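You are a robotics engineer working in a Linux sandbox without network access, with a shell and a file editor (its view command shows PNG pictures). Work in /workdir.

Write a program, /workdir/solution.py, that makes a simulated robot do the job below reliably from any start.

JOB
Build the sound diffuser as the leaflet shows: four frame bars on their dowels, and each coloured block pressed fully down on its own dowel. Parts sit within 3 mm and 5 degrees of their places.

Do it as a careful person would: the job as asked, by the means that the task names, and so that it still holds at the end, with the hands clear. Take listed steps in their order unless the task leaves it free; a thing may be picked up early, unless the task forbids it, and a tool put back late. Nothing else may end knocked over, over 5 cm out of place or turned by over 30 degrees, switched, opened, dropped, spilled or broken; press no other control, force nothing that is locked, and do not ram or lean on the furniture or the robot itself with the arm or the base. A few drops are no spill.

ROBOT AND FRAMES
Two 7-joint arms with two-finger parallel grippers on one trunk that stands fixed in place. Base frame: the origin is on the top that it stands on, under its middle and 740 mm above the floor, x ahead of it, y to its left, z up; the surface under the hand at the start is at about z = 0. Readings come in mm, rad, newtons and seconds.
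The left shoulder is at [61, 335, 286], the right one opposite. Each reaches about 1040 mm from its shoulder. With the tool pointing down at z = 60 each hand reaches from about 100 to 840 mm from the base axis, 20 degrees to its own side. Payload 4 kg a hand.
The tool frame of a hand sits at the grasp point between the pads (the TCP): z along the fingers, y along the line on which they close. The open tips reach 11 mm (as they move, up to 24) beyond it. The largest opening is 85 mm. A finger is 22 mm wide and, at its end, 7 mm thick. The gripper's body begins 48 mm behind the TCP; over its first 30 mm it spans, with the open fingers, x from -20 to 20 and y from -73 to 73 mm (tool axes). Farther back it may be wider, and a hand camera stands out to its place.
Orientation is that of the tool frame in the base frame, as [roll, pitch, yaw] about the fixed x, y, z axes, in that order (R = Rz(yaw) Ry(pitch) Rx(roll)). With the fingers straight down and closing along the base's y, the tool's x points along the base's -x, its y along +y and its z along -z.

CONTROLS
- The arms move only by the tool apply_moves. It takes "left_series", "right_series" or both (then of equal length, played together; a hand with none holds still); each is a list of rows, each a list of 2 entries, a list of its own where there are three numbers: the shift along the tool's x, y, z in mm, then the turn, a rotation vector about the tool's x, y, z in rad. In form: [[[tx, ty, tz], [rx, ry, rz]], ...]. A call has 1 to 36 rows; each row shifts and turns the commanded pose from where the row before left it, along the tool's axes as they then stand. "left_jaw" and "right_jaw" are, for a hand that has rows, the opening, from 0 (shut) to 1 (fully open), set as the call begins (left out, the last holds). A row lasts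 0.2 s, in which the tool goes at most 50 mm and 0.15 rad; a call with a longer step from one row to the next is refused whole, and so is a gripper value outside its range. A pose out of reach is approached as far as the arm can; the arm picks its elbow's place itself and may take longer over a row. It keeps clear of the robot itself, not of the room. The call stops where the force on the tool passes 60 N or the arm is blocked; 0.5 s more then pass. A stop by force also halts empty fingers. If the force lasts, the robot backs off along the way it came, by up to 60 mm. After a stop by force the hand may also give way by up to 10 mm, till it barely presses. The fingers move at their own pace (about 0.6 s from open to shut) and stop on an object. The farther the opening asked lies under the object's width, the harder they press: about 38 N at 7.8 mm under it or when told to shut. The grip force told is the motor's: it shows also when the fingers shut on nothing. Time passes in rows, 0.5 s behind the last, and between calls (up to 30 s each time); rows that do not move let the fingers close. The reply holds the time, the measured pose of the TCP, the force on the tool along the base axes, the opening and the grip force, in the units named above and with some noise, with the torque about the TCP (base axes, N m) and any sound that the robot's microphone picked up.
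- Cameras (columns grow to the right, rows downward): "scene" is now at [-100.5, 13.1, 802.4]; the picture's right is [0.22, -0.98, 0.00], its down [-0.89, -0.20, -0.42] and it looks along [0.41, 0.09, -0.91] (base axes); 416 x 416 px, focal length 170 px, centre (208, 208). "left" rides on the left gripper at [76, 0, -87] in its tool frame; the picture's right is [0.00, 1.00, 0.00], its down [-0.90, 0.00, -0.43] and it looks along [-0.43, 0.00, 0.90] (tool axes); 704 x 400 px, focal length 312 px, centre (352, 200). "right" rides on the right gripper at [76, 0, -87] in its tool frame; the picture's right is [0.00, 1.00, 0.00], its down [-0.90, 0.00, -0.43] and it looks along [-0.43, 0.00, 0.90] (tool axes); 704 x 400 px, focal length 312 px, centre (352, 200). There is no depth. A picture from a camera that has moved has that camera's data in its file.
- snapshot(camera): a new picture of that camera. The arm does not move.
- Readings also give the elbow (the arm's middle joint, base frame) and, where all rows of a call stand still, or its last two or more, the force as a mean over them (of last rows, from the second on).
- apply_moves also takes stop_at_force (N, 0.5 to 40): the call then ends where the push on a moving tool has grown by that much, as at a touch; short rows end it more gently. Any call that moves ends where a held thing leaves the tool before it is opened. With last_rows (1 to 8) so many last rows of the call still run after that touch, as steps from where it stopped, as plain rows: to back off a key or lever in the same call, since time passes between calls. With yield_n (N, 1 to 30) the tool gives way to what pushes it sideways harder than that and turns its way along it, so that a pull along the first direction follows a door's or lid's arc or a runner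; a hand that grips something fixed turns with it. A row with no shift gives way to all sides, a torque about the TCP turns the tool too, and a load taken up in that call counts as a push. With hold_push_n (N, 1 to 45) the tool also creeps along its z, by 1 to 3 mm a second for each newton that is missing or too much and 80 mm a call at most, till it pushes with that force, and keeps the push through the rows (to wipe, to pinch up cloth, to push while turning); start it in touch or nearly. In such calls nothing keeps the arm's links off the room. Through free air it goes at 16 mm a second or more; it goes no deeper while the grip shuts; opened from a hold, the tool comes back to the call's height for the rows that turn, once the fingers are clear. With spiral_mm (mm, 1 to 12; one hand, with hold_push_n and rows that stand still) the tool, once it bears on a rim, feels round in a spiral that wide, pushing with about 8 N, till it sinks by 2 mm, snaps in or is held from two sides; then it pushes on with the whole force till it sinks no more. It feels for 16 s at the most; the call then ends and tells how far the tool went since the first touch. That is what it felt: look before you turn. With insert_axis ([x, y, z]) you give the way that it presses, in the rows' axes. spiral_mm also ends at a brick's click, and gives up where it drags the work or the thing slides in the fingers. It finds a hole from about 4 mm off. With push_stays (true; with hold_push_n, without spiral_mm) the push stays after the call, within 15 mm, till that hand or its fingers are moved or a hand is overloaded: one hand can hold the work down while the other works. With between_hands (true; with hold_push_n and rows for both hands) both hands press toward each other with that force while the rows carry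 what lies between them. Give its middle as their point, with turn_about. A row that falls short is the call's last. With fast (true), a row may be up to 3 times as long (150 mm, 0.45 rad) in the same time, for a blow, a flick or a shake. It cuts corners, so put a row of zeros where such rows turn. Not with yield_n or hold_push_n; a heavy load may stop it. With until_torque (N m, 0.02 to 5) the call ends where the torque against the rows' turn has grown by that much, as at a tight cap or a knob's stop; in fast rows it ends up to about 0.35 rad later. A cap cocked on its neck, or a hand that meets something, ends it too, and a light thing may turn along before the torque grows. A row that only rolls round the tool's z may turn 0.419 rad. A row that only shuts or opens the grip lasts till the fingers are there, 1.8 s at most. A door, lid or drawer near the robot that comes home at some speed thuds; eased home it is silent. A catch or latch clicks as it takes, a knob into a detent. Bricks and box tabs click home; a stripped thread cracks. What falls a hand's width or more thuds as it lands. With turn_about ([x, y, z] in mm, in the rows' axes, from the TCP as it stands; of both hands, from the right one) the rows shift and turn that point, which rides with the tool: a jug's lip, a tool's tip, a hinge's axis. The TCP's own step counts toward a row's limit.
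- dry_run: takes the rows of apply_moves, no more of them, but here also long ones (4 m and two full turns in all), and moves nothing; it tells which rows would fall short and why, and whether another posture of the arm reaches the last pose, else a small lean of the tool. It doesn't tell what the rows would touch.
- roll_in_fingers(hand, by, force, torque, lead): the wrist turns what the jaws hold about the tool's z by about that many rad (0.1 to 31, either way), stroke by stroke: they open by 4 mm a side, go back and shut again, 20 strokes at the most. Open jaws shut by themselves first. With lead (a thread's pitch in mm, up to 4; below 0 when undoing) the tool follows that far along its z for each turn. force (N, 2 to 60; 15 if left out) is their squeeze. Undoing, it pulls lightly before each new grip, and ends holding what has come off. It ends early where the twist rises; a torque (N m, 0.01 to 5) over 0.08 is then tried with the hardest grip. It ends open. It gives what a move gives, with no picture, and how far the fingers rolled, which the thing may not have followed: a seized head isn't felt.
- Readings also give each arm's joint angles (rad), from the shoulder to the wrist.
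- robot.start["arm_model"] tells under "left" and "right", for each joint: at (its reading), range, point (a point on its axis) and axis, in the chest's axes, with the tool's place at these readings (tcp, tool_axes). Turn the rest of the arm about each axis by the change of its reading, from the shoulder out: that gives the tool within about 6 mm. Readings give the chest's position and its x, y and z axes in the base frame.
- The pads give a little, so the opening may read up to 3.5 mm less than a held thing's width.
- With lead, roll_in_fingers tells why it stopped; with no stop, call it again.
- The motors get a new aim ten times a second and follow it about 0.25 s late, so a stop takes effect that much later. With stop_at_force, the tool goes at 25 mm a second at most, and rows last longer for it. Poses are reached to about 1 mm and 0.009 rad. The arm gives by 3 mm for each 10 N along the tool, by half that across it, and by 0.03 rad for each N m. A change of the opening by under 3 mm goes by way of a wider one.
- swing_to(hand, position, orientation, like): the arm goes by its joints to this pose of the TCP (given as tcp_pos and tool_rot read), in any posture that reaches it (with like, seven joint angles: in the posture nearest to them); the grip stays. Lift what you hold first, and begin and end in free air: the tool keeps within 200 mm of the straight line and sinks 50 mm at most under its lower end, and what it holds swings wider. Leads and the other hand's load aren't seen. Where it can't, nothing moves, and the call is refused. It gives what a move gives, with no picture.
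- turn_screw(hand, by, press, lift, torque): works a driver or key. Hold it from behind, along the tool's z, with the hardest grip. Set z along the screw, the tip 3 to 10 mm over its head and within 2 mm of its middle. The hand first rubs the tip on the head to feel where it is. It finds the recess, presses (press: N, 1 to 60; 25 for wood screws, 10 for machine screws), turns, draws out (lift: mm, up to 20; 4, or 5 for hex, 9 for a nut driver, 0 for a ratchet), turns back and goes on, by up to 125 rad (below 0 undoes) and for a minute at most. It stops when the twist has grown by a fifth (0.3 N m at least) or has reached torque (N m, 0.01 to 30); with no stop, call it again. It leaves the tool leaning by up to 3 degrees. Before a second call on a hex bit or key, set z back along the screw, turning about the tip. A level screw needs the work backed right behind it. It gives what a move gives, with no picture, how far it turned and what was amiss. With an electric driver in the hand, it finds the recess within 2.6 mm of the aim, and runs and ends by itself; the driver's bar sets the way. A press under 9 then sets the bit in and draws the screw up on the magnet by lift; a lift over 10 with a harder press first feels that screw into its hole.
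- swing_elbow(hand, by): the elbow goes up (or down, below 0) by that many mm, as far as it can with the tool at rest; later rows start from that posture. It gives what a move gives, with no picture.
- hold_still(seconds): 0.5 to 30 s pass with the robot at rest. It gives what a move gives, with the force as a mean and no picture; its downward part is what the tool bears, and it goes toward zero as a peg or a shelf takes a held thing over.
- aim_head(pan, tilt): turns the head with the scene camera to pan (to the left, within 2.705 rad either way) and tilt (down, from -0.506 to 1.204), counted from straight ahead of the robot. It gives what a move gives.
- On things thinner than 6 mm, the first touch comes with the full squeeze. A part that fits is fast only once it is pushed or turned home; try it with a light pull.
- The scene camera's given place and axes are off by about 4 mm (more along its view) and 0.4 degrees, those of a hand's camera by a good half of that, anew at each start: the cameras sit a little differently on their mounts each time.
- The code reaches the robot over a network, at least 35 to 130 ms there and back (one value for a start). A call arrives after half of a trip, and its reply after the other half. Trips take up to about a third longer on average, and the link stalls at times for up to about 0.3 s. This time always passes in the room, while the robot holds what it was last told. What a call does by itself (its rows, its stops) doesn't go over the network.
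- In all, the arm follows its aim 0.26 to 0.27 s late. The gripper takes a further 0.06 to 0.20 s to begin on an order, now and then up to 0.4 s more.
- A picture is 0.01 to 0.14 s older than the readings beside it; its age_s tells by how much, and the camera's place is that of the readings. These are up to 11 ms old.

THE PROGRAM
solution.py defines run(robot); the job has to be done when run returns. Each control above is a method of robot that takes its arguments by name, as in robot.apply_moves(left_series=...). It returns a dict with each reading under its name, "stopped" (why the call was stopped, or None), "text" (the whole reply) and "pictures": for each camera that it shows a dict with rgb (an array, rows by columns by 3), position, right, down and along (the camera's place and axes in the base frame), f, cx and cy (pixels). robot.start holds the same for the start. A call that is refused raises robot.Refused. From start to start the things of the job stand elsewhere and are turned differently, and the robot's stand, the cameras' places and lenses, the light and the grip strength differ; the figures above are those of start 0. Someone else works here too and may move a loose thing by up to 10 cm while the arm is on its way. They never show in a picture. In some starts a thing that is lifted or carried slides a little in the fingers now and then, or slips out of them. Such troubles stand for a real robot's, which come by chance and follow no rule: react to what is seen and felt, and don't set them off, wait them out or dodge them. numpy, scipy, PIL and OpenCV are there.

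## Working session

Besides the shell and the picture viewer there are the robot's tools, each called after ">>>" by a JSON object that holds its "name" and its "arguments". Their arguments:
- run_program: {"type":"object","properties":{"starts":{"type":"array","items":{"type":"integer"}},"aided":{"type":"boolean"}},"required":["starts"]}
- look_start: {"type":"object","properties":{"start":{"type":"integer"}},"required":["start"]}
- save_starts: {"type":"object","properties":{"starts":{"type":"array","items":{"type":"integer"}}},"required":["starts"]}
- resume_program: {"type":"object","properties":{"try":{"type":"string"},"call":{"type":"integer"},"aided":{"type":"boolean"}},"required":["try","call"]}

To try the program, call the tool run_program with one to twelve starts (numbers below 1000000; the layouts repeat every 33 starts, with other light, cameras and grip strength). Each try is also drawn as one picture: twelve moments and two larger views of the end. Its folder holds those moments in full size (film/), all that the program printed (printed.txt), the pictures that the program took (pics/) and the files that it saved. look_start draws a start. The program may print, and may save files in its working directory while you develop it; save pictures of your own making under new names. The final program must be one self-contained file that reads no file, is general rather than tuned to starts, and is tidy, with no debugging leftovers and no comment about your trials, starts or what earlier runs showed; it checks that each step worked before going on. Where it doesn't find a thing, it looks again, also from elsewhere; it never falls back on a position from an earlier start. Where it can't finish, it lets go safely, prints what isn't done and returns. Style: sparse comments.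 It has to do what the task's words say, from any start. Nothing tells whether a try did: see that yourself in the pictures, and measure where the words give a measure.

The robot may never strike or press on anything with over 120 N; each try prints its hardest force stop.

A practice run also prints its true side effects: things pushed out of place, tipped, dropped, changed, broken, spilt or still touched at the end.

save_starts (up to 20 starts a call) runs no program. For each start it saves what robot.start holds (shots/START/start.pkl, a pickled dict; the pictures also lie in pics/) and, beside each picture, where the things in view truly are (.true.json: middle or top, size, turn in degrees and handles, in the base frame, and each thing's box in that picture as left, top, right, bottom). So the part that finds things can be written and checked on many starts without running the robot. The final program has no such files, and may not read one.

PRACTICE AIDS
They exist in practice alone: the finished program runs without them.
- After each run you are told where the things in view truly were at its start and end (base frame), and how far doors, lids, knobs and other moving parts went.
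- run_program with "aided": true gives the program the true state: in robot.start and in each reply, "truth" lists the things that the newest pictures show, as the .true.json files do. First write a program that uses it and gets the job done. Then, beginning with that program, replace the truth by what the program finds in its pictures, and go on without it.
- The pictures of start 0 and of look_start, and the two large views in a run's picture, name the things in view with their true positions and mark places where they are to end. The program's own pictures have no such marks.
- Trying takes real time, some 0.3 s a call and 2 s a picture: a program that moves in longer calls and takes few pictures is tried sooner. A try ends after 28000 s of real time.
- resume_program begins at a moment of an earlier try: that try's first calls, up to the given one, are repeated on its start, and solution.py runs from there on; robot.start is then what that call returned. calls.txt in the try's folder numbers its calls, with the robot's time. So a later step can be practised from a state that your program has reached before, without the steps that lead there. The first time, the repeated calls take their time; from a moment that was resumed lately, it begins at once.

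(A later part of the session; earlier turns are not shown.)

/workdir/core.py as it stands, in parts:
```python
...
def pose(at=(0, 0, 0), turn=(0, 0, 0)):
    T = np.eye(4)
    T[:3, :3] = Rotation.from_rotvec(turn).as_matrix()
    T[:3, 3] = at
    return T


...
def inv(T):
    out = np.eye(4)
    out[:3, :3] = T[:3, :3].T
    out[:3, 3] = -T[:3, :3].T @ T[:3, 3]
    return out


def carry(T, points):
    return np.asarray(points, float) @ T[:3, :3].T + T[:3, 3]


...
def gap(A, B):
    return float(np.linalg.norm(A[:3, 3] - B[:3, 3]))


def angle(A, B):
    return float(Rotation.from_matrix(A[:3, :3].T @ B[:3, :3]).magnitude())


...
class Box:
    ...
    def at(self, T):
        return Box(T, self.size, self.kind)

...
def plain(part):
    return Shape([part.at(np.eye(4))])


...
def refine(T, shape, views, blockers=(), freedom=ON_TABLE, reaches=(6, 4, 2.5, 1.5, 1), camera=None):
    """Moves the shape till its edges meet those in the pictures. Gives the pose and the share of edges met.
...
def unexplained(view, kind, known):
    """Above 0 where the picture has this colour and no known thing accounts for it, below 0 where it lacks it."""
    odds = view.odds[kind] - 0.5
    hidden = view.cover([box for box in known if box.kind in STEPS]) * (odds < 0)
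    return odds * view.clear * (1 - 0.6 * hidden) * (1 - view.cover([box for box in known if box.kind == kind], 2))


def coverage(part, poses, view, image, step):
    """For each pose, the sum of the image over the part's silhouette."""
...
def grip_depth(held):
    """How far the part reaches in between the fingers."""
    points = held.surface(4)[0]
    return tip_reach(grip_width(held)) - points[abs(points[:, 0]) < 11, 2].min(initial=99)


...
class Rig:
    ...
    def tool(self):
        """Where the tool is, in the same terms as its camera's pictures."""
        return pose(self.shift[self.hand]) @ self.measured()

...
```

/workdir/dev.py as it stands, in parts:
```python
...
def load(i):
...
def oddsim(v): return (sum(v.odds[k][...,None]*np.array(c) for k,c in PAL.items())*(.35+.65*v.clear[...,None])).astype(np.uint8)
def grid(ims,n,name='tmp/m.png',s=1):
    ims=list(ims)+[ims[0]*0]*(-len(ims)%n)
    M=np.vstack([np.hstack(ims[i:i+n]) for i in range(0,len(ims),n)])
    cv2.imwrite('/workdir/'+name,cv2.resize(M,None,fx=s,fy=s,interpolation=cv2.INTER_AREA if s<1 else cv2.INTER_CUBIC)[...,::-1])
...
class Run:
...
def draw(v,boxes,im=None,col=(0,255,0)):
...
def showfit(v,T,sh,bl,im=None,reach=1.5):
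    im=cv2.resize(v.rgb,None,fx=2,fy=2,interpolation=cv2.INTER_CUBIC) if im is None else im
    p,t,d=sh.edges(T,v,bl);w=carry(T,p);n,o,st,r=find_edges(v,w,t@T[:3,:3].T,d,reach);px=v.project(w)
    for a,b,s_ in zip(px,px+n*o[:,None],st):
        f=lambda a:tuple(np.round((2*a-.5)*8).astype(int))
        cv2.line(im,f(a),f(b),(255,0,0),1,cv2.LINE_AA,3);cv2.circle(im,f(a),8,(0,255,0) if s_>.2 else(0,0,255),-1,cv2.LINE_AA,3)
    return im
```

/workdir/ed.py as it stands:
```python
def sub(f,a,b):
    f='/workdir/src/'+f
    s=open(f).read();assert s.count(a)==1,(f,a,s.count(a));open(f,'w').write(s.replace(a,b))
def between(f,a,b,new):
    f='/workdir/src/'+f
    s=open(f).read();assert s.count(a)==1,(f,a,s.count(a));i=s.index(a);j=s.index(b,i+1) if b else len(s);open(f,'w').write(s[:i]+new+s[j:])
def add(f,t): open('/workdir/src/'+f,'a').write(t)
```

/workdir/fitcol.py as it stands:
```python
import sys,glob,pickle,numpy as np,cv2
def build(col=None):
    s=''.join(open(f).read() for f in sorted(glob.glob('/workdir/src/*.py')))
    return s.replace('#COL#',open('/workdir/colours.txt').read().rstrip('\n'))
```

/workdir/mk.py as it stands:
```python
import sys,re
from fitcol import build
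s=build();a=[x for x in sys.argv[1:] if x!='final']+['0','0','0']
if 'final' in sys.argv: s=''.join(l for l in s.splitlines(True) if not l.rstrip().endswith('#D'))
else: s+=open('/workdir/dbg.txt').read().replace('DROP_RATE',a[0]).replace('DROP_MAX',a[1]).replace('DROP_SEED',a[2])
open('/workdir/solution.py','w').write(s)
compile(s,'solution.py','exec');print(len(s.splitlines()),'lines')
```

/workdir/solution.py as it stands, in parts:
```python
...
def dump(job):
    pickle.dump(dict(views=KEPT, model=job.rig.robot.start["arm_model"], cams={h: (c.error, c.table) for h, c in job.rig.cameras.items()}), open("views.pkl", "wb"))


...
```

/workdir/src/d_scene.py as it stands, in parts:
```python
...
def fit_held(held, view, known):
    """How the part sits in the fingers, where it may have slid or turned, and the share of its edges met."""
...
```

View /workdir/tmp/m.png

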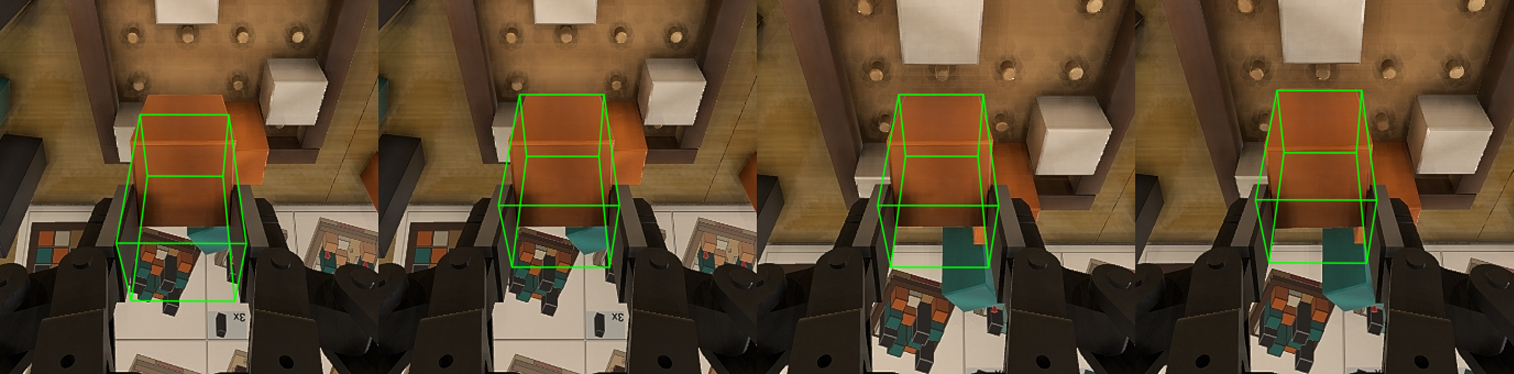

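```bash
cd /workdir && head -c 1500 t10.py; echo ------; head -c 1800 t11.py; echo -----; cat t14.py | head -30
```

```text
from dev import *
out=pickle.load(open('tmp/h.pkl','rb'));P=[]
for key,mode,p,true,F,_ in out:
    s,n,c,moved,swung=np.array([f[1:] for f in F],float).T
    tilt=np.array([angle(f[0],p.T) for f in F]);d=np.array([carry(f[0]@inv(p.T),(0,0,12))-(0,0,12) for f in F])
    e=np.array([holes(p.at(f[0])).mean(0)-holes(true).mean(0) for f in F]);e=np.column_stack([e,[np.degrees(angle(f[0],true.T)) for f in F]])
    P.append((key,mode,p.kind,s,n/n.max(),c/max(c.max(),1e-9),moved,swung,tilt,abs(d[:,0]),np.maximum(-d[:,2],0),e))
def ev(w,show=False):
    bad=0
    for key,mode,k,s,n,c,moved,swung,tilt,dx,up,e in P:
        sc=(s-w[0])*(w[1]+(1-w[1])*n)+w[2]*c-w[3]*moved-w[4]*swung-w[5]*tilt-w[6]*dx-w[7]*up;i=sc.argmax()
        b=np.hypot(*e[i,:2])>2.5 or abs(e[i,2])>4 or e[i,3]>(3 if mode==0 else 5)
        bad+=b*(1,1,3)[mode]*(1+2*(mode==0))
        if b and show:print(key,mode,k,e[i].round(1),s[i].round(2))
    return bad
w=np.array([.4,.5,.2,.08,.05,.3,.01,.003]);best=ev(w);print(best)
rng=np.random.default_rng(0)
for it in range(500):
    w2=w*np.exp(rng.normal(0,.25,8)*(rng.random(8)<.4));w2[1]=min(w2[1],1);b=ev(w2)
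    if b<best:w,best=w2,b
print(w.round(4).tolist(),best);ev(w,True)
------
from dev import *
def cases(pat):
    d=sorted(glob.glob('runs/'+pat))[-1];R=Run(d[5:]);L=[l for l in open(d+'/log.txt') if ' mv' not in l];pic=0
    for a,b in zip(L,L[1:]):
        if a.startswith('    pic'):pic=int(a.split()[1])
        if a.startswith('  holes') and b.startswith('PLAN'):
            w=b.replace('[',' ').replace(']',' ').split();k=a.split()[1]
            if pic+1>=R.n:continue
            nx=R[pic+1];prev=R[pic]
            new=[p for p in nx.loose if p.kind==k and min([np.abs(p.T-q.T).max() for q in R[max(pic-8,14)].loose]+[9])>.5]
            if new:yield R,pic,new[-1],nx
def patch(side,v,h,r=14,n=70):
    g=np.stack(np.meshgrid(np.linspace(-r,r,n),np.linspace(-r,r,n),[0.]),-1)[:,:,0]
    return sample(v.image,v.project(h+g@side.T[:3,:3].T))
if __name__=='__main__':
  rows=[]
  for pat in sys.argv[1:]:
    for R,pic,p,nx in cases(pat):
        V=[R[i] for i in range(pic-2,pic+2)];row=[]
        for k,s in enumerate(sides(p)):
            if abs(s.T[2,2])>.7:continue
            for v in V:
                for h,w in zip(holes(s),hole_sight(s,v,[])):
                    if w>.2:
                        im=patch(s,v,h);im=np.uint8(np.clip(im*150/im.mean((0,1)).max(),0,255));cv2.putText(im,str(k),(2,10),0,.35,(0,255,0));row.append(im)
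        if row:rows+=(row+[row[0]*0]*8)[:8]
  grid(rows,16,s=1.25)
-----
import glob,re,sys,collections
tot=collections.Counter()
for f in sorted(glob.glob('runs/*/log.txt')):
    if f[5:8]<sys.argv[1]:continue
    L=open(f).read().split('\n');ev=[];n=0;kind=None;inj=False;t0=None;last=None
    for l in L:
        if l.startswith('PLAN'):
            w=l.split();kind,hand=w[1],w[2][0];inj=False;n+=1;tot[kind]+=1;t0=None;seen=False
        if l.startswith('INJECT'):inj=True
        m=re.match(r'\s+mv (\S+) .* w (\S+) ',l)
        if m and kind:
            t,wd=float(m[1]),float(m[2])
            if t0 is None and abs(wd-(18 if kind=='bar' else 35.5))<1.6:t0=t
            r=re.search(r'row (\d+).*held thing left',l)
            if r and not inj:ev.append(f"{n}{kind[:3]}-{hand}:DROP@{t-(t0 or t):.1f}");tot[kind+' drop']+=1
        if 'SLIP' in l and l.startswith('  held'):
            v=[float(x) for x in l[l.index('[')+1:l.index(']')].split()]
            s=(v[0]**2+v[2]**2)**.5
            if s>2.5:ev.append(f"{n}{kind[:3]}-{hand}:{s:.0f}mm");tot[kind+' slide']+=1
    print(f[5:-8],n,' '.join(ev))
print(sorted(tot.items()))
```

```bash
cd /workdir && cat > t24.py <<'E'
from dev import *
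import re
def table(held,view,known):
    raw=unexplained(view,held.kind,known);image,closing=np.maximum(raw,-0.15),abs(held.T[1,:3])>.7;out=[]
    guesses=[(0,0,0.7,0.002)]+[(slide,tilt,5,swing) for slide in range(-24,37,4) for tilt,swing in((0,0.002),(0,0.1),(0.14,0.1),(-0.14,0.1),(0.3,0.1),(-0.3,0.1))]
    for slide,tilt,give,swing in guesses:
        guess=view.tool@pose((0,0,12),(0,tilt,0))@pose((0,0,slide-12))@held.T
        freedom=(*np.where(closing,1,give),*np.where(closing,swing,0.008))
        T,s,n=refine(guess,plain(held),[view],known,freedom,(3,2,1.3,.9,.6));P=inv(view.tool)@T
        shift=carry(P@inv(held.T),(0,0,12))-(0,0,12)
        doubt=0.11*(give>1)+0.2*swing+0.15*angle(P,held.T)+0.01*abs(shift[0])+0.002*max(0,-shift[2])
        out.append((P,s,n,coverage(held,[T],view,image,6)[0],coverage(held,[T],view,np.minimum(raw,0),6)[0],doubt,shift,grip_depth(held.at(P))))
    return out
if __name__=='__main__':
    C=[]
    for d in sorted(glob.glob('runs/0[12]*')):
        if d[5:8]<sys.argv[1]:continue
        try:R=Run(d[5:])
        except Exception:continue
        pic=0;rng=np.random.default_rng(0)
        for l in open(d+'/log.txt'):
            if l.startswith('    pic'):pic=int(l.split()[1])
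            if l.startswith('  held'):
                w=l.split(']')[2].split()
                if 'SLIP' in l or float(w[1])<.8 or rng.random()<.1:
                    v=R[pic];C.append((d[5:],pic,v.held.kind,table(v.held,v,v.built+v.loose)))
    pickle.dump(C,open('tmp/held.pkl','wb'));print(len(C))
E
time python t24.py 014; cat > t25.py <<'E'
from dev import *
C=pickle.load(open('tmp/held.pkl','rb'))
def pick(t,wneg):
    s,n,c,neg,doubt=np.array([r[1:6] for r in t]).T
    sc=(s-.44)*(.55+.45*n/max(n.max(),1))+(.27*c+wneg*neg)/max(c.max(),1e-6)-doubt
    return sc.argmax(),sc
if __name__=='__main__':
    for run,pic,k,t in C:
        I=[pick(t,w)[0] for w in (0,.3,.6,1)]
        if max(gap(t[I[0]][0],t[i][0])+30*angle(t[I[0]][0],t[i][0]) for i in I)>1.5:
            print(run,pic,k,[(t[i][6][[0,2]].round().tolist(),round(math.degrees(angle(t[i][0],t[0][0]))),round(t[i][1],2)) for i in I])
E
python t25.py
```

```text
272
014_start5 53 white [([-0.0, -0.0], 0, 0.9), ([-0.0, -0.0], 0, 0.9), ([-0.0, -0.0], 0, 0.9), ([1.0, 3.0], 25, 0.9)]
014_start7 34 bar [([-0.0, -0.0], 0, 0.81), ([0.0, -1.0], 2, 0.93), ([0.0, -1.0], 2, 0.93), ([0.0, -1.0], 2, 0.93)]
014_start8 58 orange [([0.0, -0.0], 0, 0.81), ([0.0, -0.0], 0, 0.81), ([0.0, -0.0], 0, 0.81), ([-1.0, 28.0], 9, 0.71)]
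014_start9 70 orange [([1.0, -3.0], 0, 1.0), ([1.0, -3.0], 0, 1.0), ([8.0, 25.0], 19, 0.66), ([8.0, 25.0], 19, 0.66)]
014_start9 74 orange [([0.0, -1.0], 0, 0.8), ([0.0, -1.0], 0, 0.8), ([1.0, 43.0], 0, 0.71), ([1.0, 43.0], 0, 0.71)]
014_start9 75 orange [([0.0, -17.0], 7, 1.0), ([-0.0, 21.0], 0, 0.54), ([-0.0, 21.0], 0, 0.54), ([-0.0, 21.0], 0, 0.54)]
015_start11 102 bar [([-8.0, 23.0], 3, 0.98), ([-7.0, 21.0], 4, 0.95), ([-7.0, 21.0], 4, 0.95), ([-7.0, 28.0], 4, 0.91)]
016_start18 117 orange [([-2.0, 26.0], 7, 0.6), ([3.0, 31.0], 0, 0.52), ([3.0, 31.0], 0, 0.52), ([3.0, 31.0], 0, 0.52)]
016_start19 16 bar [([0.0, 6.0], 0, 0.68), ([-10.0, 32.0], 19, 0.51), ([-10.0, 32.0], 19, 0.51), ([-10.0, 32.0], 19, 0.51)]
016_start19 49 bar [([-2.0, 1.0], 2, 0.98), ([-1.0, -0.0], 2, 0.98), ([-1.0, -0.0], 2, 0.98), ([3.0, -8.0], 6, 0.87)]
017_start19 44 bar [([-0.0, -5.0], 7, 1.0), ([1.0, -5.0], 10, 1.0), ([1.0, -5.0], 10, 1.0), ([8.0, -10.0], 22, 1.0)]
017_start20 86 bar [([-1.0, 6.0], 0, 1.0), ([-0.0, 0.0], 0, 0.77), ([-0.0, 0.0], 0, 0.77), ([-0.0, 0.0], 0, 0.77)]
017_start20 90 bar [([-0.0, 13.0], 0, 0.97), ([4.0, 16.0], 0, 1.0), ([4.0, 16.0], 0, 1.0), ([4.0, 16.0], 0, 1.0)]
019_start42 68 orange [([-0.0, 0.0], 0, 1.0), ([-0.0, 0.0], 0, 1.0), ([-0.0, 0.0], 0, 1.0), ([6.0, 20.0], 3, 0.68)]
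019_start52 64 orange [([-0.0, -0.0], 0, 0.96), ([-0.0, -0.0], 0, 0.96), ([5.0, 29.0], 0, 0.58), ([2.0, 29.0], 16, 0.53)]
020_start39 52 orange [([5.0, 11.0], 0, 0.81), ([5.0, 11.0], 0, 0.81), ([4.0, 15.0], 2, 0.79), ([4.0, 15.0], 2, 0.79)]
020_start39 53 orange [([0.0, -0.0], 0, 0.65), ([6.0, 15.0], 16, 0.82), ([6.0, 15.0], 16, 0.82), ([6.0, 15.0], 16, 0.82)]
real	3m34.248s
user	3m31.518s
sys	0m1.014s
```

```bash
cd /workdir && python - <<'E'
from t25 import *
for run,pic,k,t in C:
    if (run,pic) in(('020_start39',52),):
        i,sc=pick(t,0);R=Run(run);v=R[pic];ims=[];seen=[]
        for j in np.argsort(-sc):
            r=t[j]
            if any(gap(r[0],s)+30*angle(r[0],s)<2 for s in seen):continue
            seen.append(r[0]);print(r[6].round(1),Rotation.from_matrix((r[0]@inv(t[0][0]))[:3,:3]).as_rotvec(degrees=True)[1].round(),'s',round(r[1],2),'n',r[2],'c',round(r[3],3),round(r[4],3),'doubt',round(r[5],2),'sc',round(sc[j],2))
            if len(seen)>9:break
        true=R[57].held if R[57].held else None
        print([ (i,R[i].held and R[i].held.middle) for i in range(52,61)])
        im=showfit(v,v.tool@t[i][0],plain(v.held),v.built+v.loose)
        grid([im[200:700,500:900],cv2.resize(oddsim(v),None,fx=2,fy=2)[200:700,500:900]],2)
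E
```

```text
[ 5.4 -0.5 10.5] -0.0 s 0.81 n 52 c 0.033 -0.011 doubt 0.16 sc 0.43
[ 3.7 -0.2 14.5] 2.0 s 0.79 n 53 c 0.033 -0.01 doubt 0.17 sc 0.41
[ 4.4 -0.4 12.8] 1.0 s 0.74 n 52 c 0.032 -0.011 doubt 0.18 sc 0.36
[ 4.8  0.  18.4] -4.0 s 0.71 n 58 c 0.033 -0.008 doubt 0.19 sc 0.33
[ 5.2 -0.1 15.7] -3.0 s 0.71 n 56 c 0.033 -0.008 doubt 0.19 sc 0.33
[ 2.4 -0.2 20.3] 6.0 s 0.71 n 54 c 0.031 -0.009 doubt 0.17 sc 0.32
[ 5.  -0.1 13.3] -1.0 s 0.68 n 54 c 0.033 -0.011 doubt 0.18 sc 0.3
[ 1.   0.2 14.7] 10.0 s 0.68 n 48 c 0.031 -0.011 doubt 0.17 sc 0.3
[ 2.3 -0.2 20.5] 1.0 s 0.64 n 56 c 0.033 -0.008 doubt 0.16 sc 0.3
[ 2.2 -0.2 10.1] 10.0 s 0.67 n 48 c 0.034 -0.012 doubt 0.18 sc 0.3
[(52, array([ 3.06,  0.  , 19.37])), (53, array([ 8.47, -0.47, 29.88])), (54, array([ 8.5 , -0.23, 29.82])), (55, array([10.21, -0.27, 30.23])), (56, array([10.21, -0.27, 30.23])), (57, array([10.21, -0.27, 30.23])), (58, array([10.21, -0.27, 30.23])), (59, None), (60, None)]
```

View /workdir/tmp/m.png

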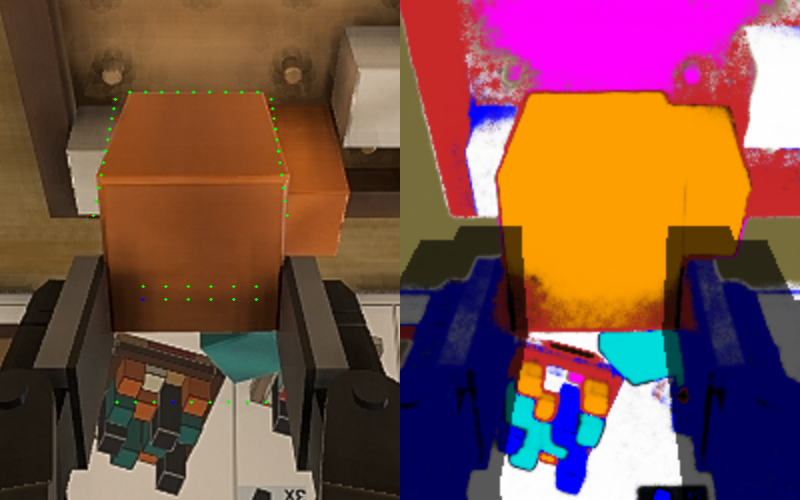

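```bash
cd /workdir && python - <<'E'
from t25 import *
RR={}
for run,pic,k,t in C:
    i,sc=pick(t,0);r=t[i]
    if np.linalg.norm(r[6])>3.5:
        R=RR.setdefault(run,None) or Run(run);RR={run:R};v=R[pic];g=v.tool[:3,:3].T@(0,0,-1)
        print(run[4:],pic,k,'g',round(g[0],2),'shift',r[6][[0,2]].round(1),'ratio',round(r[6][0]/np.linalg.norm(r[6]),2),'rot',Rotation.from_matrix((r[0]@inv(t[0][0]))[:3,:3]).as_rotvec(degrees=True)[1].round(),'s',round(r[1],2))
E
```

```text
start8 81 teal g 0.15 shift [ 4.2 24.5] ratio 0.17 rot -3.0 s 0.96
start8 82 teal g 0.32 shift [ 6.2 24.7] ratio 0.24 rot -13.0 s 0.92
start8 98 teal g -0.02 shift [  8.1 -22.8] ratio 0.34 rot -3.0 s 1.0
start8 106 teal g -0.1 shift [  0.7 -17.5] ratio 0.04 rot 2.0 s 1.0
start9 48 white g 0.14 shift [2.8 8.7] ratio 0.31 rot -6.0 s 0.98
start9 68 orange g -0.0 shift [-0.8 22.3] ratio -0.03 rot -1.0 s 1.0
start9 69 orange g -0.47 shift [ 1.1 25.9] ratio 0.04 rot 25.0 s 0.79
start9 75 orange g -0.48 shift [  0.5 -17. ] ratio 0.03 rot -7.0 s 1.0
start9 76 orange g -0.54 shift [ 9.1 23.1] ratio 0.37 rot 9.0 s 0.9
start11 102 bar g -0.0 shift [-7.6 23. ] ratio -0.31 rot -3.0 s 0.98
start18 63 bar g 0.29 shift [-5.5 -9.1] ratio -0.52 rot 6.0 s 0.95
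start18 117 orange g 0.83 shift [-1.7 26.5] ratio -0.06 rot -7.0 s 0.6
start18 121 orange g 0.0 shift [ 0.4 10.1] ratio 0.04 rot -0.0 s 0.95
start19 16 bar g -0.0 shift [0.2 6.5] ratio 0.03 rot 0.0 s 0.68
start19 118 orange g -0.7 shift [2.  5.6] ratio 0.34 rot 4.0 s 0.97
start19 122 orange g -0.0 shift [ 0.5 10.9] ratio 0.05 rot -2.0 s 1.0
start19 44 bar g 0.83 shift [-0.4 -5. ] ratio -0.09 rot -7.0 s 1.0
start19 139 bar g 0.15 shift [-6.4  2.9] ratio -0.91 rot -2.0 s 0.98
start20 77 bar g 0.9 shift [ 3.3 14.6] ratio 0.22 rot 5.0 s 0.96
start20 86 bar g 0.9 shift [-1.1  6.2] ratio -0.17 rot 0.0 s 1.0
start20 90 bar g -0.54 shift [-0.3 12.7] ratio -0.02 rot 0.0 s 0.97
start20 116 orange g -0.01 shift [-0.4 16.5] ratio -0.02 rot -2.0 s 0.87
start22 74 teal g -0.0 shift [0.4 3.9] ratio 0.11 rot -1.0 s 1.0
start23 26 bar g -0.29 shift [0.3 5.8] ratio 0.05 rot 0.0 s 1.0
start23 59 orange g 0.0 shift [ 0.4 12. ] ratio 0.04 rot -0.0 s 1.0
start27 89 teal g 0.15 shift [0.6 3.9] ratio 0.16 rot -1.0 s 1.0
start27 93 teal g 0.15 shift [0.1 5.6] ratio 0.02 rot -2.0 s 1.0
start29 68 teal g 0.0 shift [ 0.4 20.7] ratio 0.02 rot 0.0 s 0.99
start37 40 white g 0.15 shift [-0.3  3.5] ratio -0.08 rot -2.0 s 1.0
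start51 39 white g -0.0 shift [0.2 3.8] ratio 0.06 rot -2.0 s 0.99
start39 52 orange g 0.3 shift [ 5.4 10.5] ratio 0.46 rot -0.0 s 0.81
start39 54 orange g 0.3 shift [ 7.9 12.9] ratio 0.52 rot -13.0 s 0.97
start39 58 orange g 0.3 shift [ 6.7 10.7] ratio 0.53 rot -10.0 s 0.92
start40 73 teal g 0.0 shift [-0.5  4.6] ratio -0.11 rot 0.0 s 1.0
start54 71 teal g -0.01 shift [-0.3  7.5] ratio -0.04 rot -0.0 s 1.0
```

```bash
cd /workdir && python - <<'E'
from ed import *
between('d_scene.py','''    image, closing = np.maximum(unexplained''','''    support, count, covered, doubt = np.transpose''','''    image, closing = np.maximum(unexplained(view, held.kind, known), -0.15), abs(held.T[1, :3]) > 0.7
    slant = -view.tool[2, 0]
    slides = {(3 * round(share * slant * z / 3), 0, z) for z in range(-24, 37, 4) for share in (0, 0.7, 1.4)}
    tilts = ((0, 0.002), (0, 0.1), (0.14, 0.1), (-0.14, 0.1), (0.3, 0.1), (-0.3, 0.1))
    guesses = [((0, 0, 0), 0, 0.002, 0.7)] + [(slide, *tilt, 5) for slide in sorted(slides) for tilt in tilts]
    pivot, poses, measures = pose((0, 0, 12)), [], []
    for slide, tilt, swing, give in guesses:
        guess = view.tool @ pivot @ pose(slide, (0, tilt, 0)) @ inv(pivot) @ held.T
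        freedom = (*np.where(closing, 1, give), *np.where(closing, swing, 0.008))
        T, support, count = refine(guess, plain(held), [view], known, freedom, (3, 2, 1.3, 0.9, 0.6))
        poses.append(inv(view.tool) @ T)
        x, _, z = (inv(pivot) @ poses[-1] @ inv(held.T) @ pivot)[:3, 3]
        astray = abs(x - np.clip(x, *sorted((0, slant * max(z, 0)))))
        doubt = 0.11 * (give > 1) + 0.2 * swing + 0.15 * angle(poses[-1], held.T) + 0.01 * astray + 0.002 * max(0, -z)
        measures.append((support, count, coverage(held, [T], view, image, 6)[0], doubt))
''')
E
cat > t26.py <<'E'
from t25 import *
RR={};t0=time.time()
for run,pic,k,t in C[int(sys.argv[1])::2]:
    i,sc=pick(t,0);r=t[i]
    R=RR.get(run) or Run(run);RR={run:R};v=R[pic]
    h,s=fit_held(v.held,v,v.built+v.loose)
    if gap(h.T,r[0])+30*angle(h.T,r[0])>1.5:
        f=lambda P:((carry(P@inv(v.held.T),(0,0,12))-(0,0,12))[[0,2]].round(),Rotation.from_matrix((P@inv(v.held.T))[:3,:3]).as_rotvec(degrees=True)[1].round())
        print(run,pic,k,'old',*f(r[0]),round(r[1],2),'new',*f(h.T),round(s,2),flush=True)
print(time.time()-t0)
E
python -c "import dev"; (python t26.py 0 > tmp/a.txt &); python t26.py 1; sleep 15; cat tmp/a.txt
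```

```text
014_start7 34 bar old [-0. -0.] -0.0 0.81 new [-0. -4.] -0.0 0.93
014_start9 48 white old [3. 9.] -6.0 0.98 new [3. 8.] -6.0 1.0
014_start9 70 orange old [ 1. -3.] -0.0 1.0 new [ 1. 35.] 28.0 0.97
014_start9 75 orange old [  0. -17.] -7.0 1.0 new [ 8. 32.] 35.0 0.83
017_start20 77 bar old [ 3. 15.] 5.0 0.96 new [13. 19.] 5.0 0.94
017_start20 90 bar old [-0. 13.] 0.0 0.97 new [-6.  8.] 0.0 1.0
017_start21 57 white old [-0. -0.] 0.0 0.0 new [11. 32.] 8.0 0.45
020_start39 53 orange old [ 0. -0.] 0.0 0.65 new [ 8. 14.] -18.0 0.97
131.09005570411682
014_start9 69 orange old [ 1. 26.] 25.0 0.79 new [-0. 28.] 27.0 0.95
014_start9 74 orange old [ 0. -1.] -0.0 0.8 new [ 1. 42.] 27.0 0.86
014_start9 76 orange old [ 9. 23.] 9.0 0.9 new [ 8. 22.] 8.0 0.79
015_start11 102 bar old [-8. 23.] -3.0 0.98 new [-8. 15.] -2.0 0.98
016_start18 117 orange old [-2. 26.] -7.0 0.6 new [13. 14.] -0.0 0.54
018_start22 74 teal old [0. 4.] -1.0 1.0 new [1. 3.] -0.0 0.86
020_start39 52 orange old [ 5. 11.] -0.0 0.81 new [10. 26.] -17.0 0.99
136.33336520195007
```

```bash
cd /workdir && cat > t27.py <<'E'
from t25 import *
W=[('014_start9',69),('014_start9',70),('014_start9',74),('014_start9',75),('014_start7',34),('017_start20',77),('017_start20',90),('015_start11',102),('018_start22',74),('016_start18',117)]
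ims=[]
for run,pic,k,t in C:
    if (run,pic) in W:
        v=Run(run)[pic];r=t[pick(t,0)[0]];h,s=fit_held(v.held,v,v.built+v.loose)
        im=draw(v,[h.at(v.tool@r[0])],col=(255,0,255));im=draw(v,[h.at(v.tool@h.T)],im);im=im[20:400,215:489].copy();cv2.putText(im,f'{run[4:]} {pic}',(3,15),0,.5,(255,255,0));ims.append(im)
grid(ims,5,s=1.1)
E
python t27.py
```

```text
(no output)
```

View /workdir/tmp/m.png

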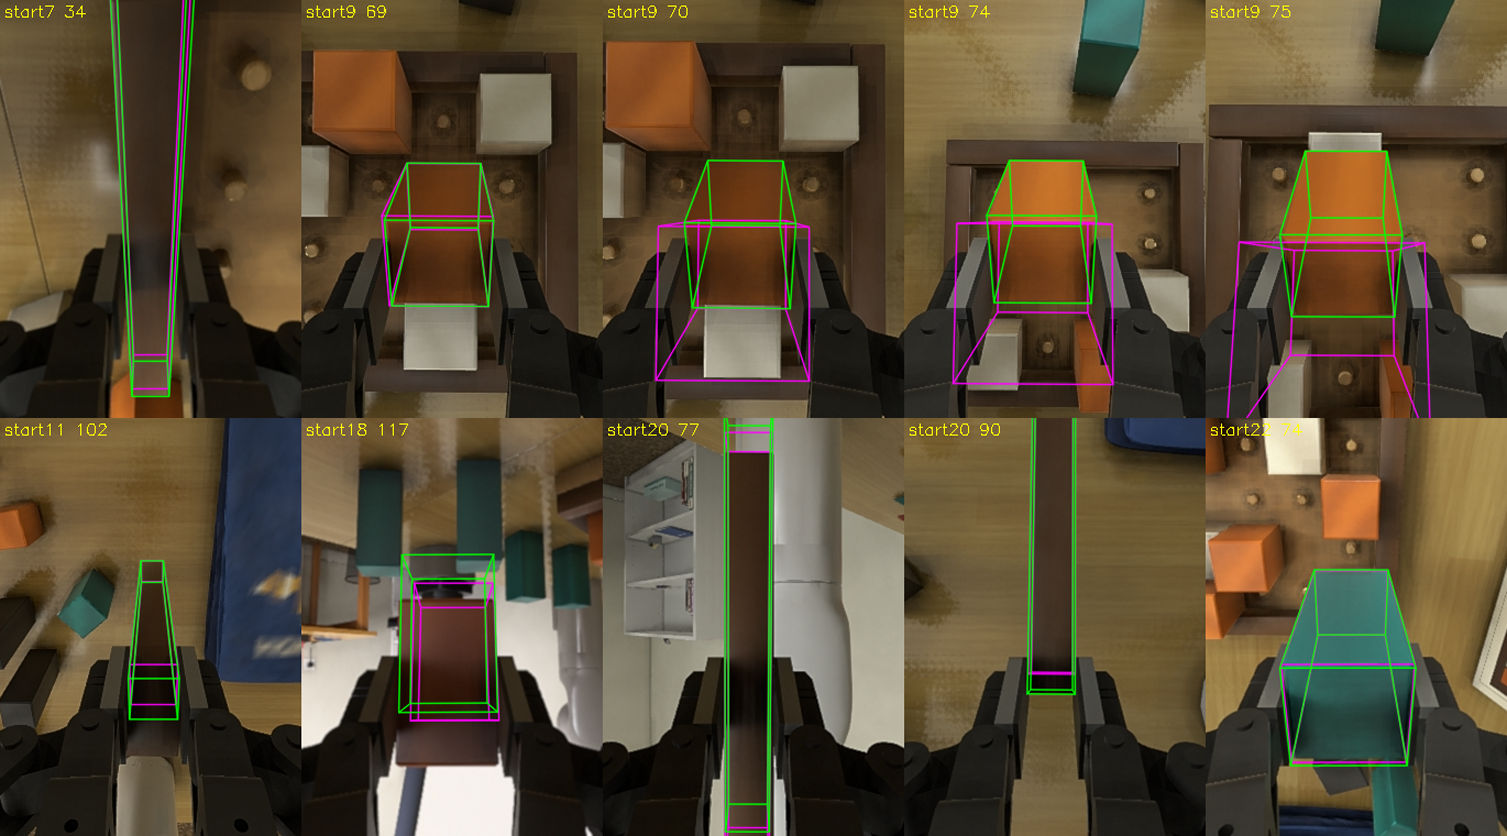

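```bash
cd /workdir && python - <<'E'
from ed import *
sub('d_scene.py','slant = -view.tool[2, 0]\n','slant = np.clip(-view.tool[2, 0], -0.4, 0.4)\n')
sub('d_scene.py','''        astray = abs(x - np.clip(x, *sorted((0, slant * max(z, 0)))))
        doubt = 0.11 * (give > 1) + 0.2 * swing + 0.15 * angle(poses[-1], held.T) + 0.01 * astray + 0.002 * max(0, -z)
''','''        astray = abs(x - np.clip(x, *sorted((0, slant * max(z, 0)))))
        doubt = (0.11 * (give > 1) + 0.2 * swing + 0.15 * angle(poses[-1], held.T)
                 + 0.008 * astray + 0.002 * (abs(x) + max(0, -z)))
''')
E
python -c "import dev"; (python t26.py 0 > tmp/a.txt &); python t26.py 1; sleep 10; cat tmp/a.txt; python mk.py
```

```text
014_start7 34 bar old [-0. -0.] -0.0 0.81 new [-0. -4.] -0.0 0.93
014_start9 48 white old [3. 9.] -6.0 0.98 new [3. 8.] -6.0 1.0
014_start9 70 orange old [ 1. -3.] -0.0 1.0 new [ 1. 35.] 28.0 0.97
014_start9 75 orange old [  0. -17.] -7.0 1.0 new [ 7. 33.] 37.0 0.96
017_start21 57 white old [-0. -0.] 0.0 0.0 new [11. 32.] 8.0 0.45
020_start39 53 orange old [ 0. -0.] 0.0 0.65 new [ 8. 14.] -18.0 0.97
154.96391987800598
014_start9 69 orange old [ 1. 26.] 25.0 0.79 new [-0. 28.] 27.0 0.95
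014_start9 74 orange old [ 0. -1.] -0.0 0.8 new [ 1. 42.] 27.0 0.86
014_start9 76 orange old [ 9. 23.] 9.0 0.9 new [ 8. 22.] 8.0 0.79
015_start11 102 bar old [-8. 23.] -3.0 0.98 new [-8. 15.] -2.0 0.98
016_start18 117 orange old [-2. 26.] -7.0 0.6 new [ 2. 28.] 0.0 0.51
016_start19 118 orange old [2. 6.] 4.0 0.97 new [2. 3.] 1.0 0.96
017_start19 44 bar old [-0. -5.] -7.0 1.0 new [-0. -5.] -9.0 1.0
018_start22 74 teal old [0. 4.] -1.0 1.0 new [1. 3.] -0.0 0.86
020_start39 52 orange old [ 5. 11.] -0.0 0.81 new [10. 26.] -17.0 0.99
157.64494466781616
1870 lines
```

>>> {"name": "run_program", "arguments": {"starts": [45,46,47,48,49,50]}}

```text
start 45: the program ran to its end; ended at 731 s after 465 calls; force stops 0; side effects: none; picture: runs/021_start45/film.png
truly, at the start (base frame, mm): diffuser back board middle [286.0, 172.0, 15.0], turned 178.0 degrees; frame bar middle [313.0, 484.0, 9.0], turned -172.0 degrees; frame bar middle [337.0, -88.0, 9.0], turned -178.0 degrees; frame bar middle [339.0, 550.0, 9.0], turned 169.0 degrees; frame bar middle [310.0, -141.0, 9.0], turned 174.0 degrees; white block middle [231.0, 364.0, 18.0], turned 5.0 degrees; white block middle [434.0, 220.0, 18.0], turned 87.0 degrees; orange block middle [364.0, 30.0, 30.0], turned -55.0 degrees; orange block middle [413.0, 411.0, 30.0], turned -51.0 degrees; orange block middle [116.0, -11.0, 30.0], turned 21.0 degrees; orange block middle [361.0, 319.0, 30.0], turned 55.0 degrees; teal block middle [136.0, 121.0, 43.0], turned -121.0 degrees; teal block middle [449.0, 479.0, 43.0], turned -109.0 degrees; teal block middle [448.0, 30.0, 43.0], turned 136.0 degrees; teal block middle [432.0, 278.0, 43.0], turned 5.0 degrees; black block middle [434.0, 135.0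, 55.0], turned 28.0 degrees
truly, at the end (base frame, mm): diffuser back board middle [287.0, 172.0, 15.0], turned 178.0 degrees; frame bar middle [372.0, 178.0, 29.0], turned -92.0 degrees; frame bar middle [280.0, 257.0, 29.0], turned 178.0 degrees; frame bar middle [202.0, 166.0, 29.0], turned 88.0 degrees; frame bar middle [294.0, 88.0, 29.0], turned -2.0 degrees; white block middle [270.0, 229.0, 38.0], turned -92.0 degrees; white block middle [343.0, 152.0, 38.0], turned -2.0 degrees; white block middle [229.0, 117.0, 38.0], turned 89.0 degrees; orange block middle [269.0, 191.0, 50.0], turned -92.0 degrees; orange block middle [304.0, 115.0, 50.0], turned 178.0 degrees; orange block middle [345.0, 227.0, 50.0], turned 178.0 degrees; orange block middle [232.0, 230.0, 50.0], turned 88.0 degrees; teal block middle [231.0, 192.0, 63.0], turned 89.0 degrees; teal block middle [305.0, 153.0, 63.0], turned -2.0 degrees; teal block middle [267.0, 116.0, 63.0], turned 178.0 degrees; teal block middle [344.0, 189.0, 63.0], turned 178.0 degrees
All parts are fitted.

start 46: the program ran to its end; ended at 776 s after 467 calls; force stops 0; side effects: none; picture: runs/021_start46/film.png
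truly, at the start (base frame, mm): diffuser back board middle [244.0, 105.0, 15.0], turned -72.0 degrees; frame bar middle [290.0, 417.0, 9.0], turned 179.0 degrees; frame bar middle [306.0, -142.0, 9.0], turned 178.0 degrees; frame bar middle [398.0, 463.0, 9.0], turned 174.0 degrees; frame bar middle [289.0, -196.0, 9.0], turned 174.0 degrees; white block middle [443.0, 244.0, 18.0], turned -117.0 degrees; white block middle [271.0, -52.0, 18.0], turned -18.0 degrees; white block middle [264.0, 489.0, 18.0], turned 163.0 degrees; orange block middle [106.0, -55.0, 30.0], turned -56.0 degrees; orange block middle [561.0, 416.0, 30.0], turned -156.0 degrees; orange block middle [540.0, -157.0, 30.0], turned 93.0 degrees; teal block middle [411.0, -7.0, 43.0], turned 96.0 degrees; teal block middle [200.0, 345.0, 43.0], turned -97.0 degrees; teal block middle [451.0, 53.0, 43.0], turned 152.0 degrees; teal block middle [283.0, 320.0, 43.0], turned 91.0 degrees; black block middle [342.0, 282.0, 55.0], turned 165.0 degrees
truly, at the end (base frame, mm): diffuser back board middle [244.0, 104.0, 15.0], turned -72.0 degrees; frame bar middle [278.0, 26.0, 29.0], turned 18.0 degrees; frame bar middle [321.0, 139.0, 29.0], turned 108.0 degrees; frame bar middle [166.0, 70.0, 29.0], turned 108.0 degrees; frame bar middle [209.0, 182.0, 29.0], turned -162.0 degrees; white block middle [196.0, 69.0, 38.0], turned -162.0 degrees; white block middle [244.0, 164.0, 38.0], turned -72.0 degrees; white block middle [315.0, 68.0, 38.0], turned 18.0 degrees; orange block middle [292.0, 140.0, 50.0], turned -162.0 degrees; orange block middle [208.0, 34.0, 50.0], turned 18.0 degrees; orange block middle [173.0, 141.0, 50.0], turned 18.0 degrees; orange block middle [232.0, 81.0, 50.0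], turned -162.0 degrees; teal block middle [209.0, 152.0, 63.0], turned 18.0 degrees; teal block middle [243.0, 45.0, 63.0], turned -162.0 degrees; teal block middle [303.0, 104.0, 63.0], turned -162.0 degrees; teal block middle [256.0, 128.0, 63.0], turned 108.0 degrees
All parts are fitted.

start 47: the program ran to its end; ended at 749 s after 492 calls; force stops 0; side effects: none; picture: runs/021_start47/film.png
truly, at the start (base frame, mm): diffuser back board middle [363.0, -32.0, 15.0], turned -86.0 degrees; frame bar middle [258.0, 269.0, 9.0], turned -179.0 degrees; frame bar middle [253.0, -250.0, 9.0], turned -176.0 degrees; frame bar middle [301.0, 325.0, 9.0], turned -177.0 degrees; frame bar middle [246.0, -337.0, 9.0], turned -177.0 degrees; white block middle [301.0, 152.0, 18.0], turned -102.0 degrees; white block middle [240.0, 119.0, 18.0], turned -153.0 degrees; white block middle [161.0, 191.0, 18.0], turned 109.0 degrees; orange block middle [461.0, -245.0, 30.0], turned 117.0 degrees; orange block middle [38.0, 185.0, 30.0], turned -57.0 degrees; orange block middle [107.0, -99.0, 30.0], turned 145.0 degrees; orange block middle [100.0, 66.0, 30.0], turned 9.0 degrees; teal block middle [218.0, -25.0, 43.0], turned -176.0 degrees; teal block middle [370.0, 133.0, 43.0], turned -98.0 degrees; teal block middle [459.0, 136.0, 43.0], turned -128.0 degrees; teal block middle [347.0, 212.0, 43.0], turned -87.0 degrees
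truly, at the end (base frame, mm): diffuser back board middle [362.0, -34.0, 15.0], turned -85.0 degrees; frame bar middle [378.0, -117.0, 29.0], turned 5.0 degrees; frame bar middle [446.0, -18.0, 29.0], turned 95.0 degrees; frame bar middle [279.0, -50.0, 29.0], turned 94.0 degrees; frame bar middle [346.0, 50.0, 29.0], turned -175.0 degrees; white block middle [423.0, -85.0, 38.0], turned 94.0 degrees; white block middle [308.0, -57.0, 38.0], turned -176.0 degrees; white block middle [377.0, 24.0, 38.0], turned 94.0 degrees; orange block middle [345.0, -54.0, 50.0], turned 4.0 degrees; orange block middle [417.0, -11.0, 50.0], turned -176.0 degrees; orange block middle [311.0, -95.0, 50.0], turned 94.0 degrees; orange block middle [302.0, 18.0, 50.0], turned -86.0 degrees; teal block middle [420.0, -48.0, 63.0], turned -175.0 degrees; teal block middle [339.0, 21.0, 63.0], turned -176.0 degrees; teal block middle [348.0, -92.0, 63.0], turned 95.0 degrees; teal block middle [380.0, -14.0, 63.0], turned -85.0 degrees
All parts are fitted.

start 48: the program ran to its end; ended at 845 s after 502 calls; force stops 0; side effects: none; picture: runs/021_start48/film.png
truly, at the start (base frame, mm): diffuser back board middle [386.0, 65.0, 15.0], turned 172.0 degrees; frame bar middle [384.0, 320.0, 9.0], turned -178.0 degrees; frame bar middle [287.0, -179.0, 9.0], turned -169.0 degrees; frame bar middle [154.0, 409.0, 9.0], turned -4.0 degrees; frame bar middle [365.0, -248.0, 9.0], turned -179.0 degrees; white block middle [216.0, 262.0, 18.0], turned -81.0 degrees; white block middle [124.0, -116.0, 18.0], turned -53.0 degrees; white block middle [150.0, 335.0, 18.0], turned 69.0 degrees; orange block middle [235.0, -74.0, 30.0], turned -60.0 degrees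; orange block middle [394.0, 255.0, 30.0], turned 117.0 degrees; orange block middle [169.0, -8.0, 30.0], turned 15.0 degrees; orange block middle [324.0, 234.0, 30.0], turned 130.0 degrees; teal block middle [134.0, -218.0, 43.0], turned -117.0 degrees; teal block middle [379.0, 457.0, 43.0], turned 103.0 degrees; teal block middle [209.0, 86.0, 43.0], turned 56.0 degrees; teal block middle [104.0, 217.0, 43.0], turned 134.0 degrees
truly, at the end (base frame, mm): diffuser back board middle [384.0, 67.0, 15.0], turned 172.0 degrees; frame bar middle [381.0, -18.0, 29.0], turned -8.0 degrees; frame bar middle [386.0, 152.0, 29.0], turned -8.0 degrees; frame bar middle [299.0, 70.0, 29.0], turned 82.0 degrees; frame bar middle [469.0, 64.0, 29.0], turned -98.0 degrees; white block middle [373.0, 125.0, 38.0], turned -98.0 degrees; white block middle [437.0, 41.0, 38.0], turned -8.0 degrees; white block middle [320.0, 19.0, 38.0], turned 172.0 degrees; orange block middle [336.0, 131.0, 50.0], turned -8.0 degrees; orange block middle [447.0, 115.0, 50.0], turned -98.0 degrees; orange block middle [368.0, 88.0, 50.0], turned -8.0 degrees; orange block middle [394.0, 9.0, 50.0], turned 172.0 degrees; teal block middle [331.0, 93.0, 63.0], turned 82.0 degrees; teal block middle [400.0, 46.0, 63.0], turned -98.0 degrees; teal block middle [357.0, 14.0, 63.0], turned -98.0 degrees; teal block middle [442.0, 78.0, 63.0], turned -97.0 degrees
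fingers met something on way down; All parts are fitted.

start 49: the program ran to its end; ended at 799 s after 491 calls; force stops 0; side effects: none; picture: runs/021_start49/film.png
truly, at the start (base frame, mm): diffuser back board middle [312.0, -99.0, 15.0], turned -83.0 degrees; frame bar middle [309.0, 178.0, 9.0], turned -179.0 degrees; frame bar middle [296.0, -371.0, 9.0], turned 15.0 degrees; frame bar middle [452.0, 158.0, 9.0], turned -79.0 degrees; frame bar middle [26.0, -184.0, 9.0], turned 129.0 degrees; white block middle [160.0, -33.0, 18.0], turned 33.0 degrees; white block middle [196.0, -297.0, 18.0], turned -11.0 degrees; white block middle [109.0, 60.0, 18.0], turned 94.0 degrees; orange block middle [273.0, -285.0, 30.0], turned -94.0 degrees; orange block middle [374.0, 74.0, 30.0], turned -114.0 degrees; orange block middle [441.0, -256.0, 30.0], turned -153.0 degrees; orange block middle [170.0, 129.0, 30.0], turned -76.0 degrees; teal block middle [349.0, -277.0, 43.0], turned 105.0 degrees; teal block middle [285.0, 77.0, 43.0], turned 105.0 degrees; teal block middle [150.0, -111.0, 43.0], turned 68.0 degrees; teal block middle [156.0, 212.0, 43.0], turned 124.0 degrees
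truly, at the end (base frame, mm): diffuser back board middle [312.0, -98.0, 15.0], turned -83.0 degrees; frame bar middle [292.0, -15.0, 29.0], turned 7.0 degrees; frame bar middle [229.0, -117.0, 29.0], turned 97.0 degrees; frame bar middle [394.0, -79.0, 29.0], turned -83.0 degrees; frame bar middle [330.0, -181.0, 29.0], turned -173.0 degrees; white block middle [258.0, -124.0, 38.0], turned -83.0 degrees; white block middle [374.0, -147.0, 38.0], turned -173.0 degrees; white block middle [323.0, -40.0, 38.0], turned 8.0 degrees; orange block middle [295.0, -119.0, 50.0], turned -83.0 degrees; orange block middle [365.0, -73.0, 50.0], turned 97.0 degrees; orange block middle [249.0, -49.0, 50.0], turned 97.0 degrees; orange block middle [263.0, -161.0, 50.0], turned -83.0 degrees; teal block middle [328.0, -78.0, 63.0], turned 7.0 degrees; teal block middle [370.0, -110.0, 63.0], turned 97.0 degrees; teal block middle [300.0, -156.0, 63.0], turned -83.0 degrees; teal block middle [286.0, -45.0, 63.0], turned 97.0 degrees
white slipped out; All parts are fitted.

start 50: the program ran to its end; ended at 1094 s after 614 calls; force stops 0; side effects: none; picture: runs/021_start50/film.png
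truly, at the start (base frame, mm): diffuser back board middle [309.0, 99.0, 15.0], turned -88.0 degrees; frame bar middle [330.0, 375.0, 9.0], turned -172.0 degrees; frame bar middle [266.0, -145.0, 9.0], turned 179.0 degrees; frame bar middle [398.0, 461.0, 9.0], turned -1.0 degrees; frame bar middle [228.0, -205.0, 9.0], turned 179.0 degrees; white block middle [455.0, 203.0, 18.0], turned -27.0 degrees; white block middle [175.0, -55.0, 18.0], turned 55.0 degrees; orange block middle [477.0, 23.0, 30.0], turned -149.0 degrees; orange block middle [456.0, 383.0, 30.0], turned -18.0 degrees; orange block middle [157.0, 155.0, 30.0], turned 14.0 degrees; orange block middle [112.0, 242.0, 30.0], turned 9.0 degrees; teal block middle [252.0, -94.0, 43.0], turned 151.0 degrees; teal block middle [297.0, 258.0, 43.0], turned 142.0 degrees; teal block middle [318.0, -45.0, 43.0], turned 44.0 degrees; teal block middle [221.0, 269.0, 43.0], turned -74.0 degrees; black block middle [101.0, -70.0, 55.0], turned -83.0 degrees
truly, at the end (base frame, mm): diffuser back board middle [311.0, 96.0, 15.0], turned -88.0 degrees; frame bar middle [299.0, 180.0, 29.0], turned -178.0 degrees; frame bar middle [323.0, 13.0, 29.0], turned -178.0 degrees; frame bar middle [227.0, 84.0, 29.0], turned -88.0 degrees; frame bar middle [395.0, 109.0, 29.0], turned 92.0 degrees; white block middle [327.0, 153.0, 38.0], turned 2.0 degrees; white block middle [255.0, 75.0, 38.0], turned 92.0 degrees; white block middle [369.0, 42.0, 38.0], turned -178.0 degrees; orange block middle [293.0, 77.0, 50.0], turned 2.0 degrees; orange block middle [366.0, 117.0, 50.0], turned -88.0 degrees; orange block middle [252.0, 150.0, 50.0], turned -88.0 degrees; orange block middle [257.0, 38.0, 50.0],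 turned 2.0 degrees; teal block middle [290.0, 152.0, 63.0], turned -178.0 degrees; teal block middle [329.0, 116.0, 63.0], turned 2.0 degrees; teal block middle [368.0, 80.0, 63.0], turned 2.0 degrees; teal block middle [294.0, 39.0, 63.0], turned -178.0 degrees
bar slipped out; bar did not go onto its dowel; orange slipped out; All parts are fitted.
```

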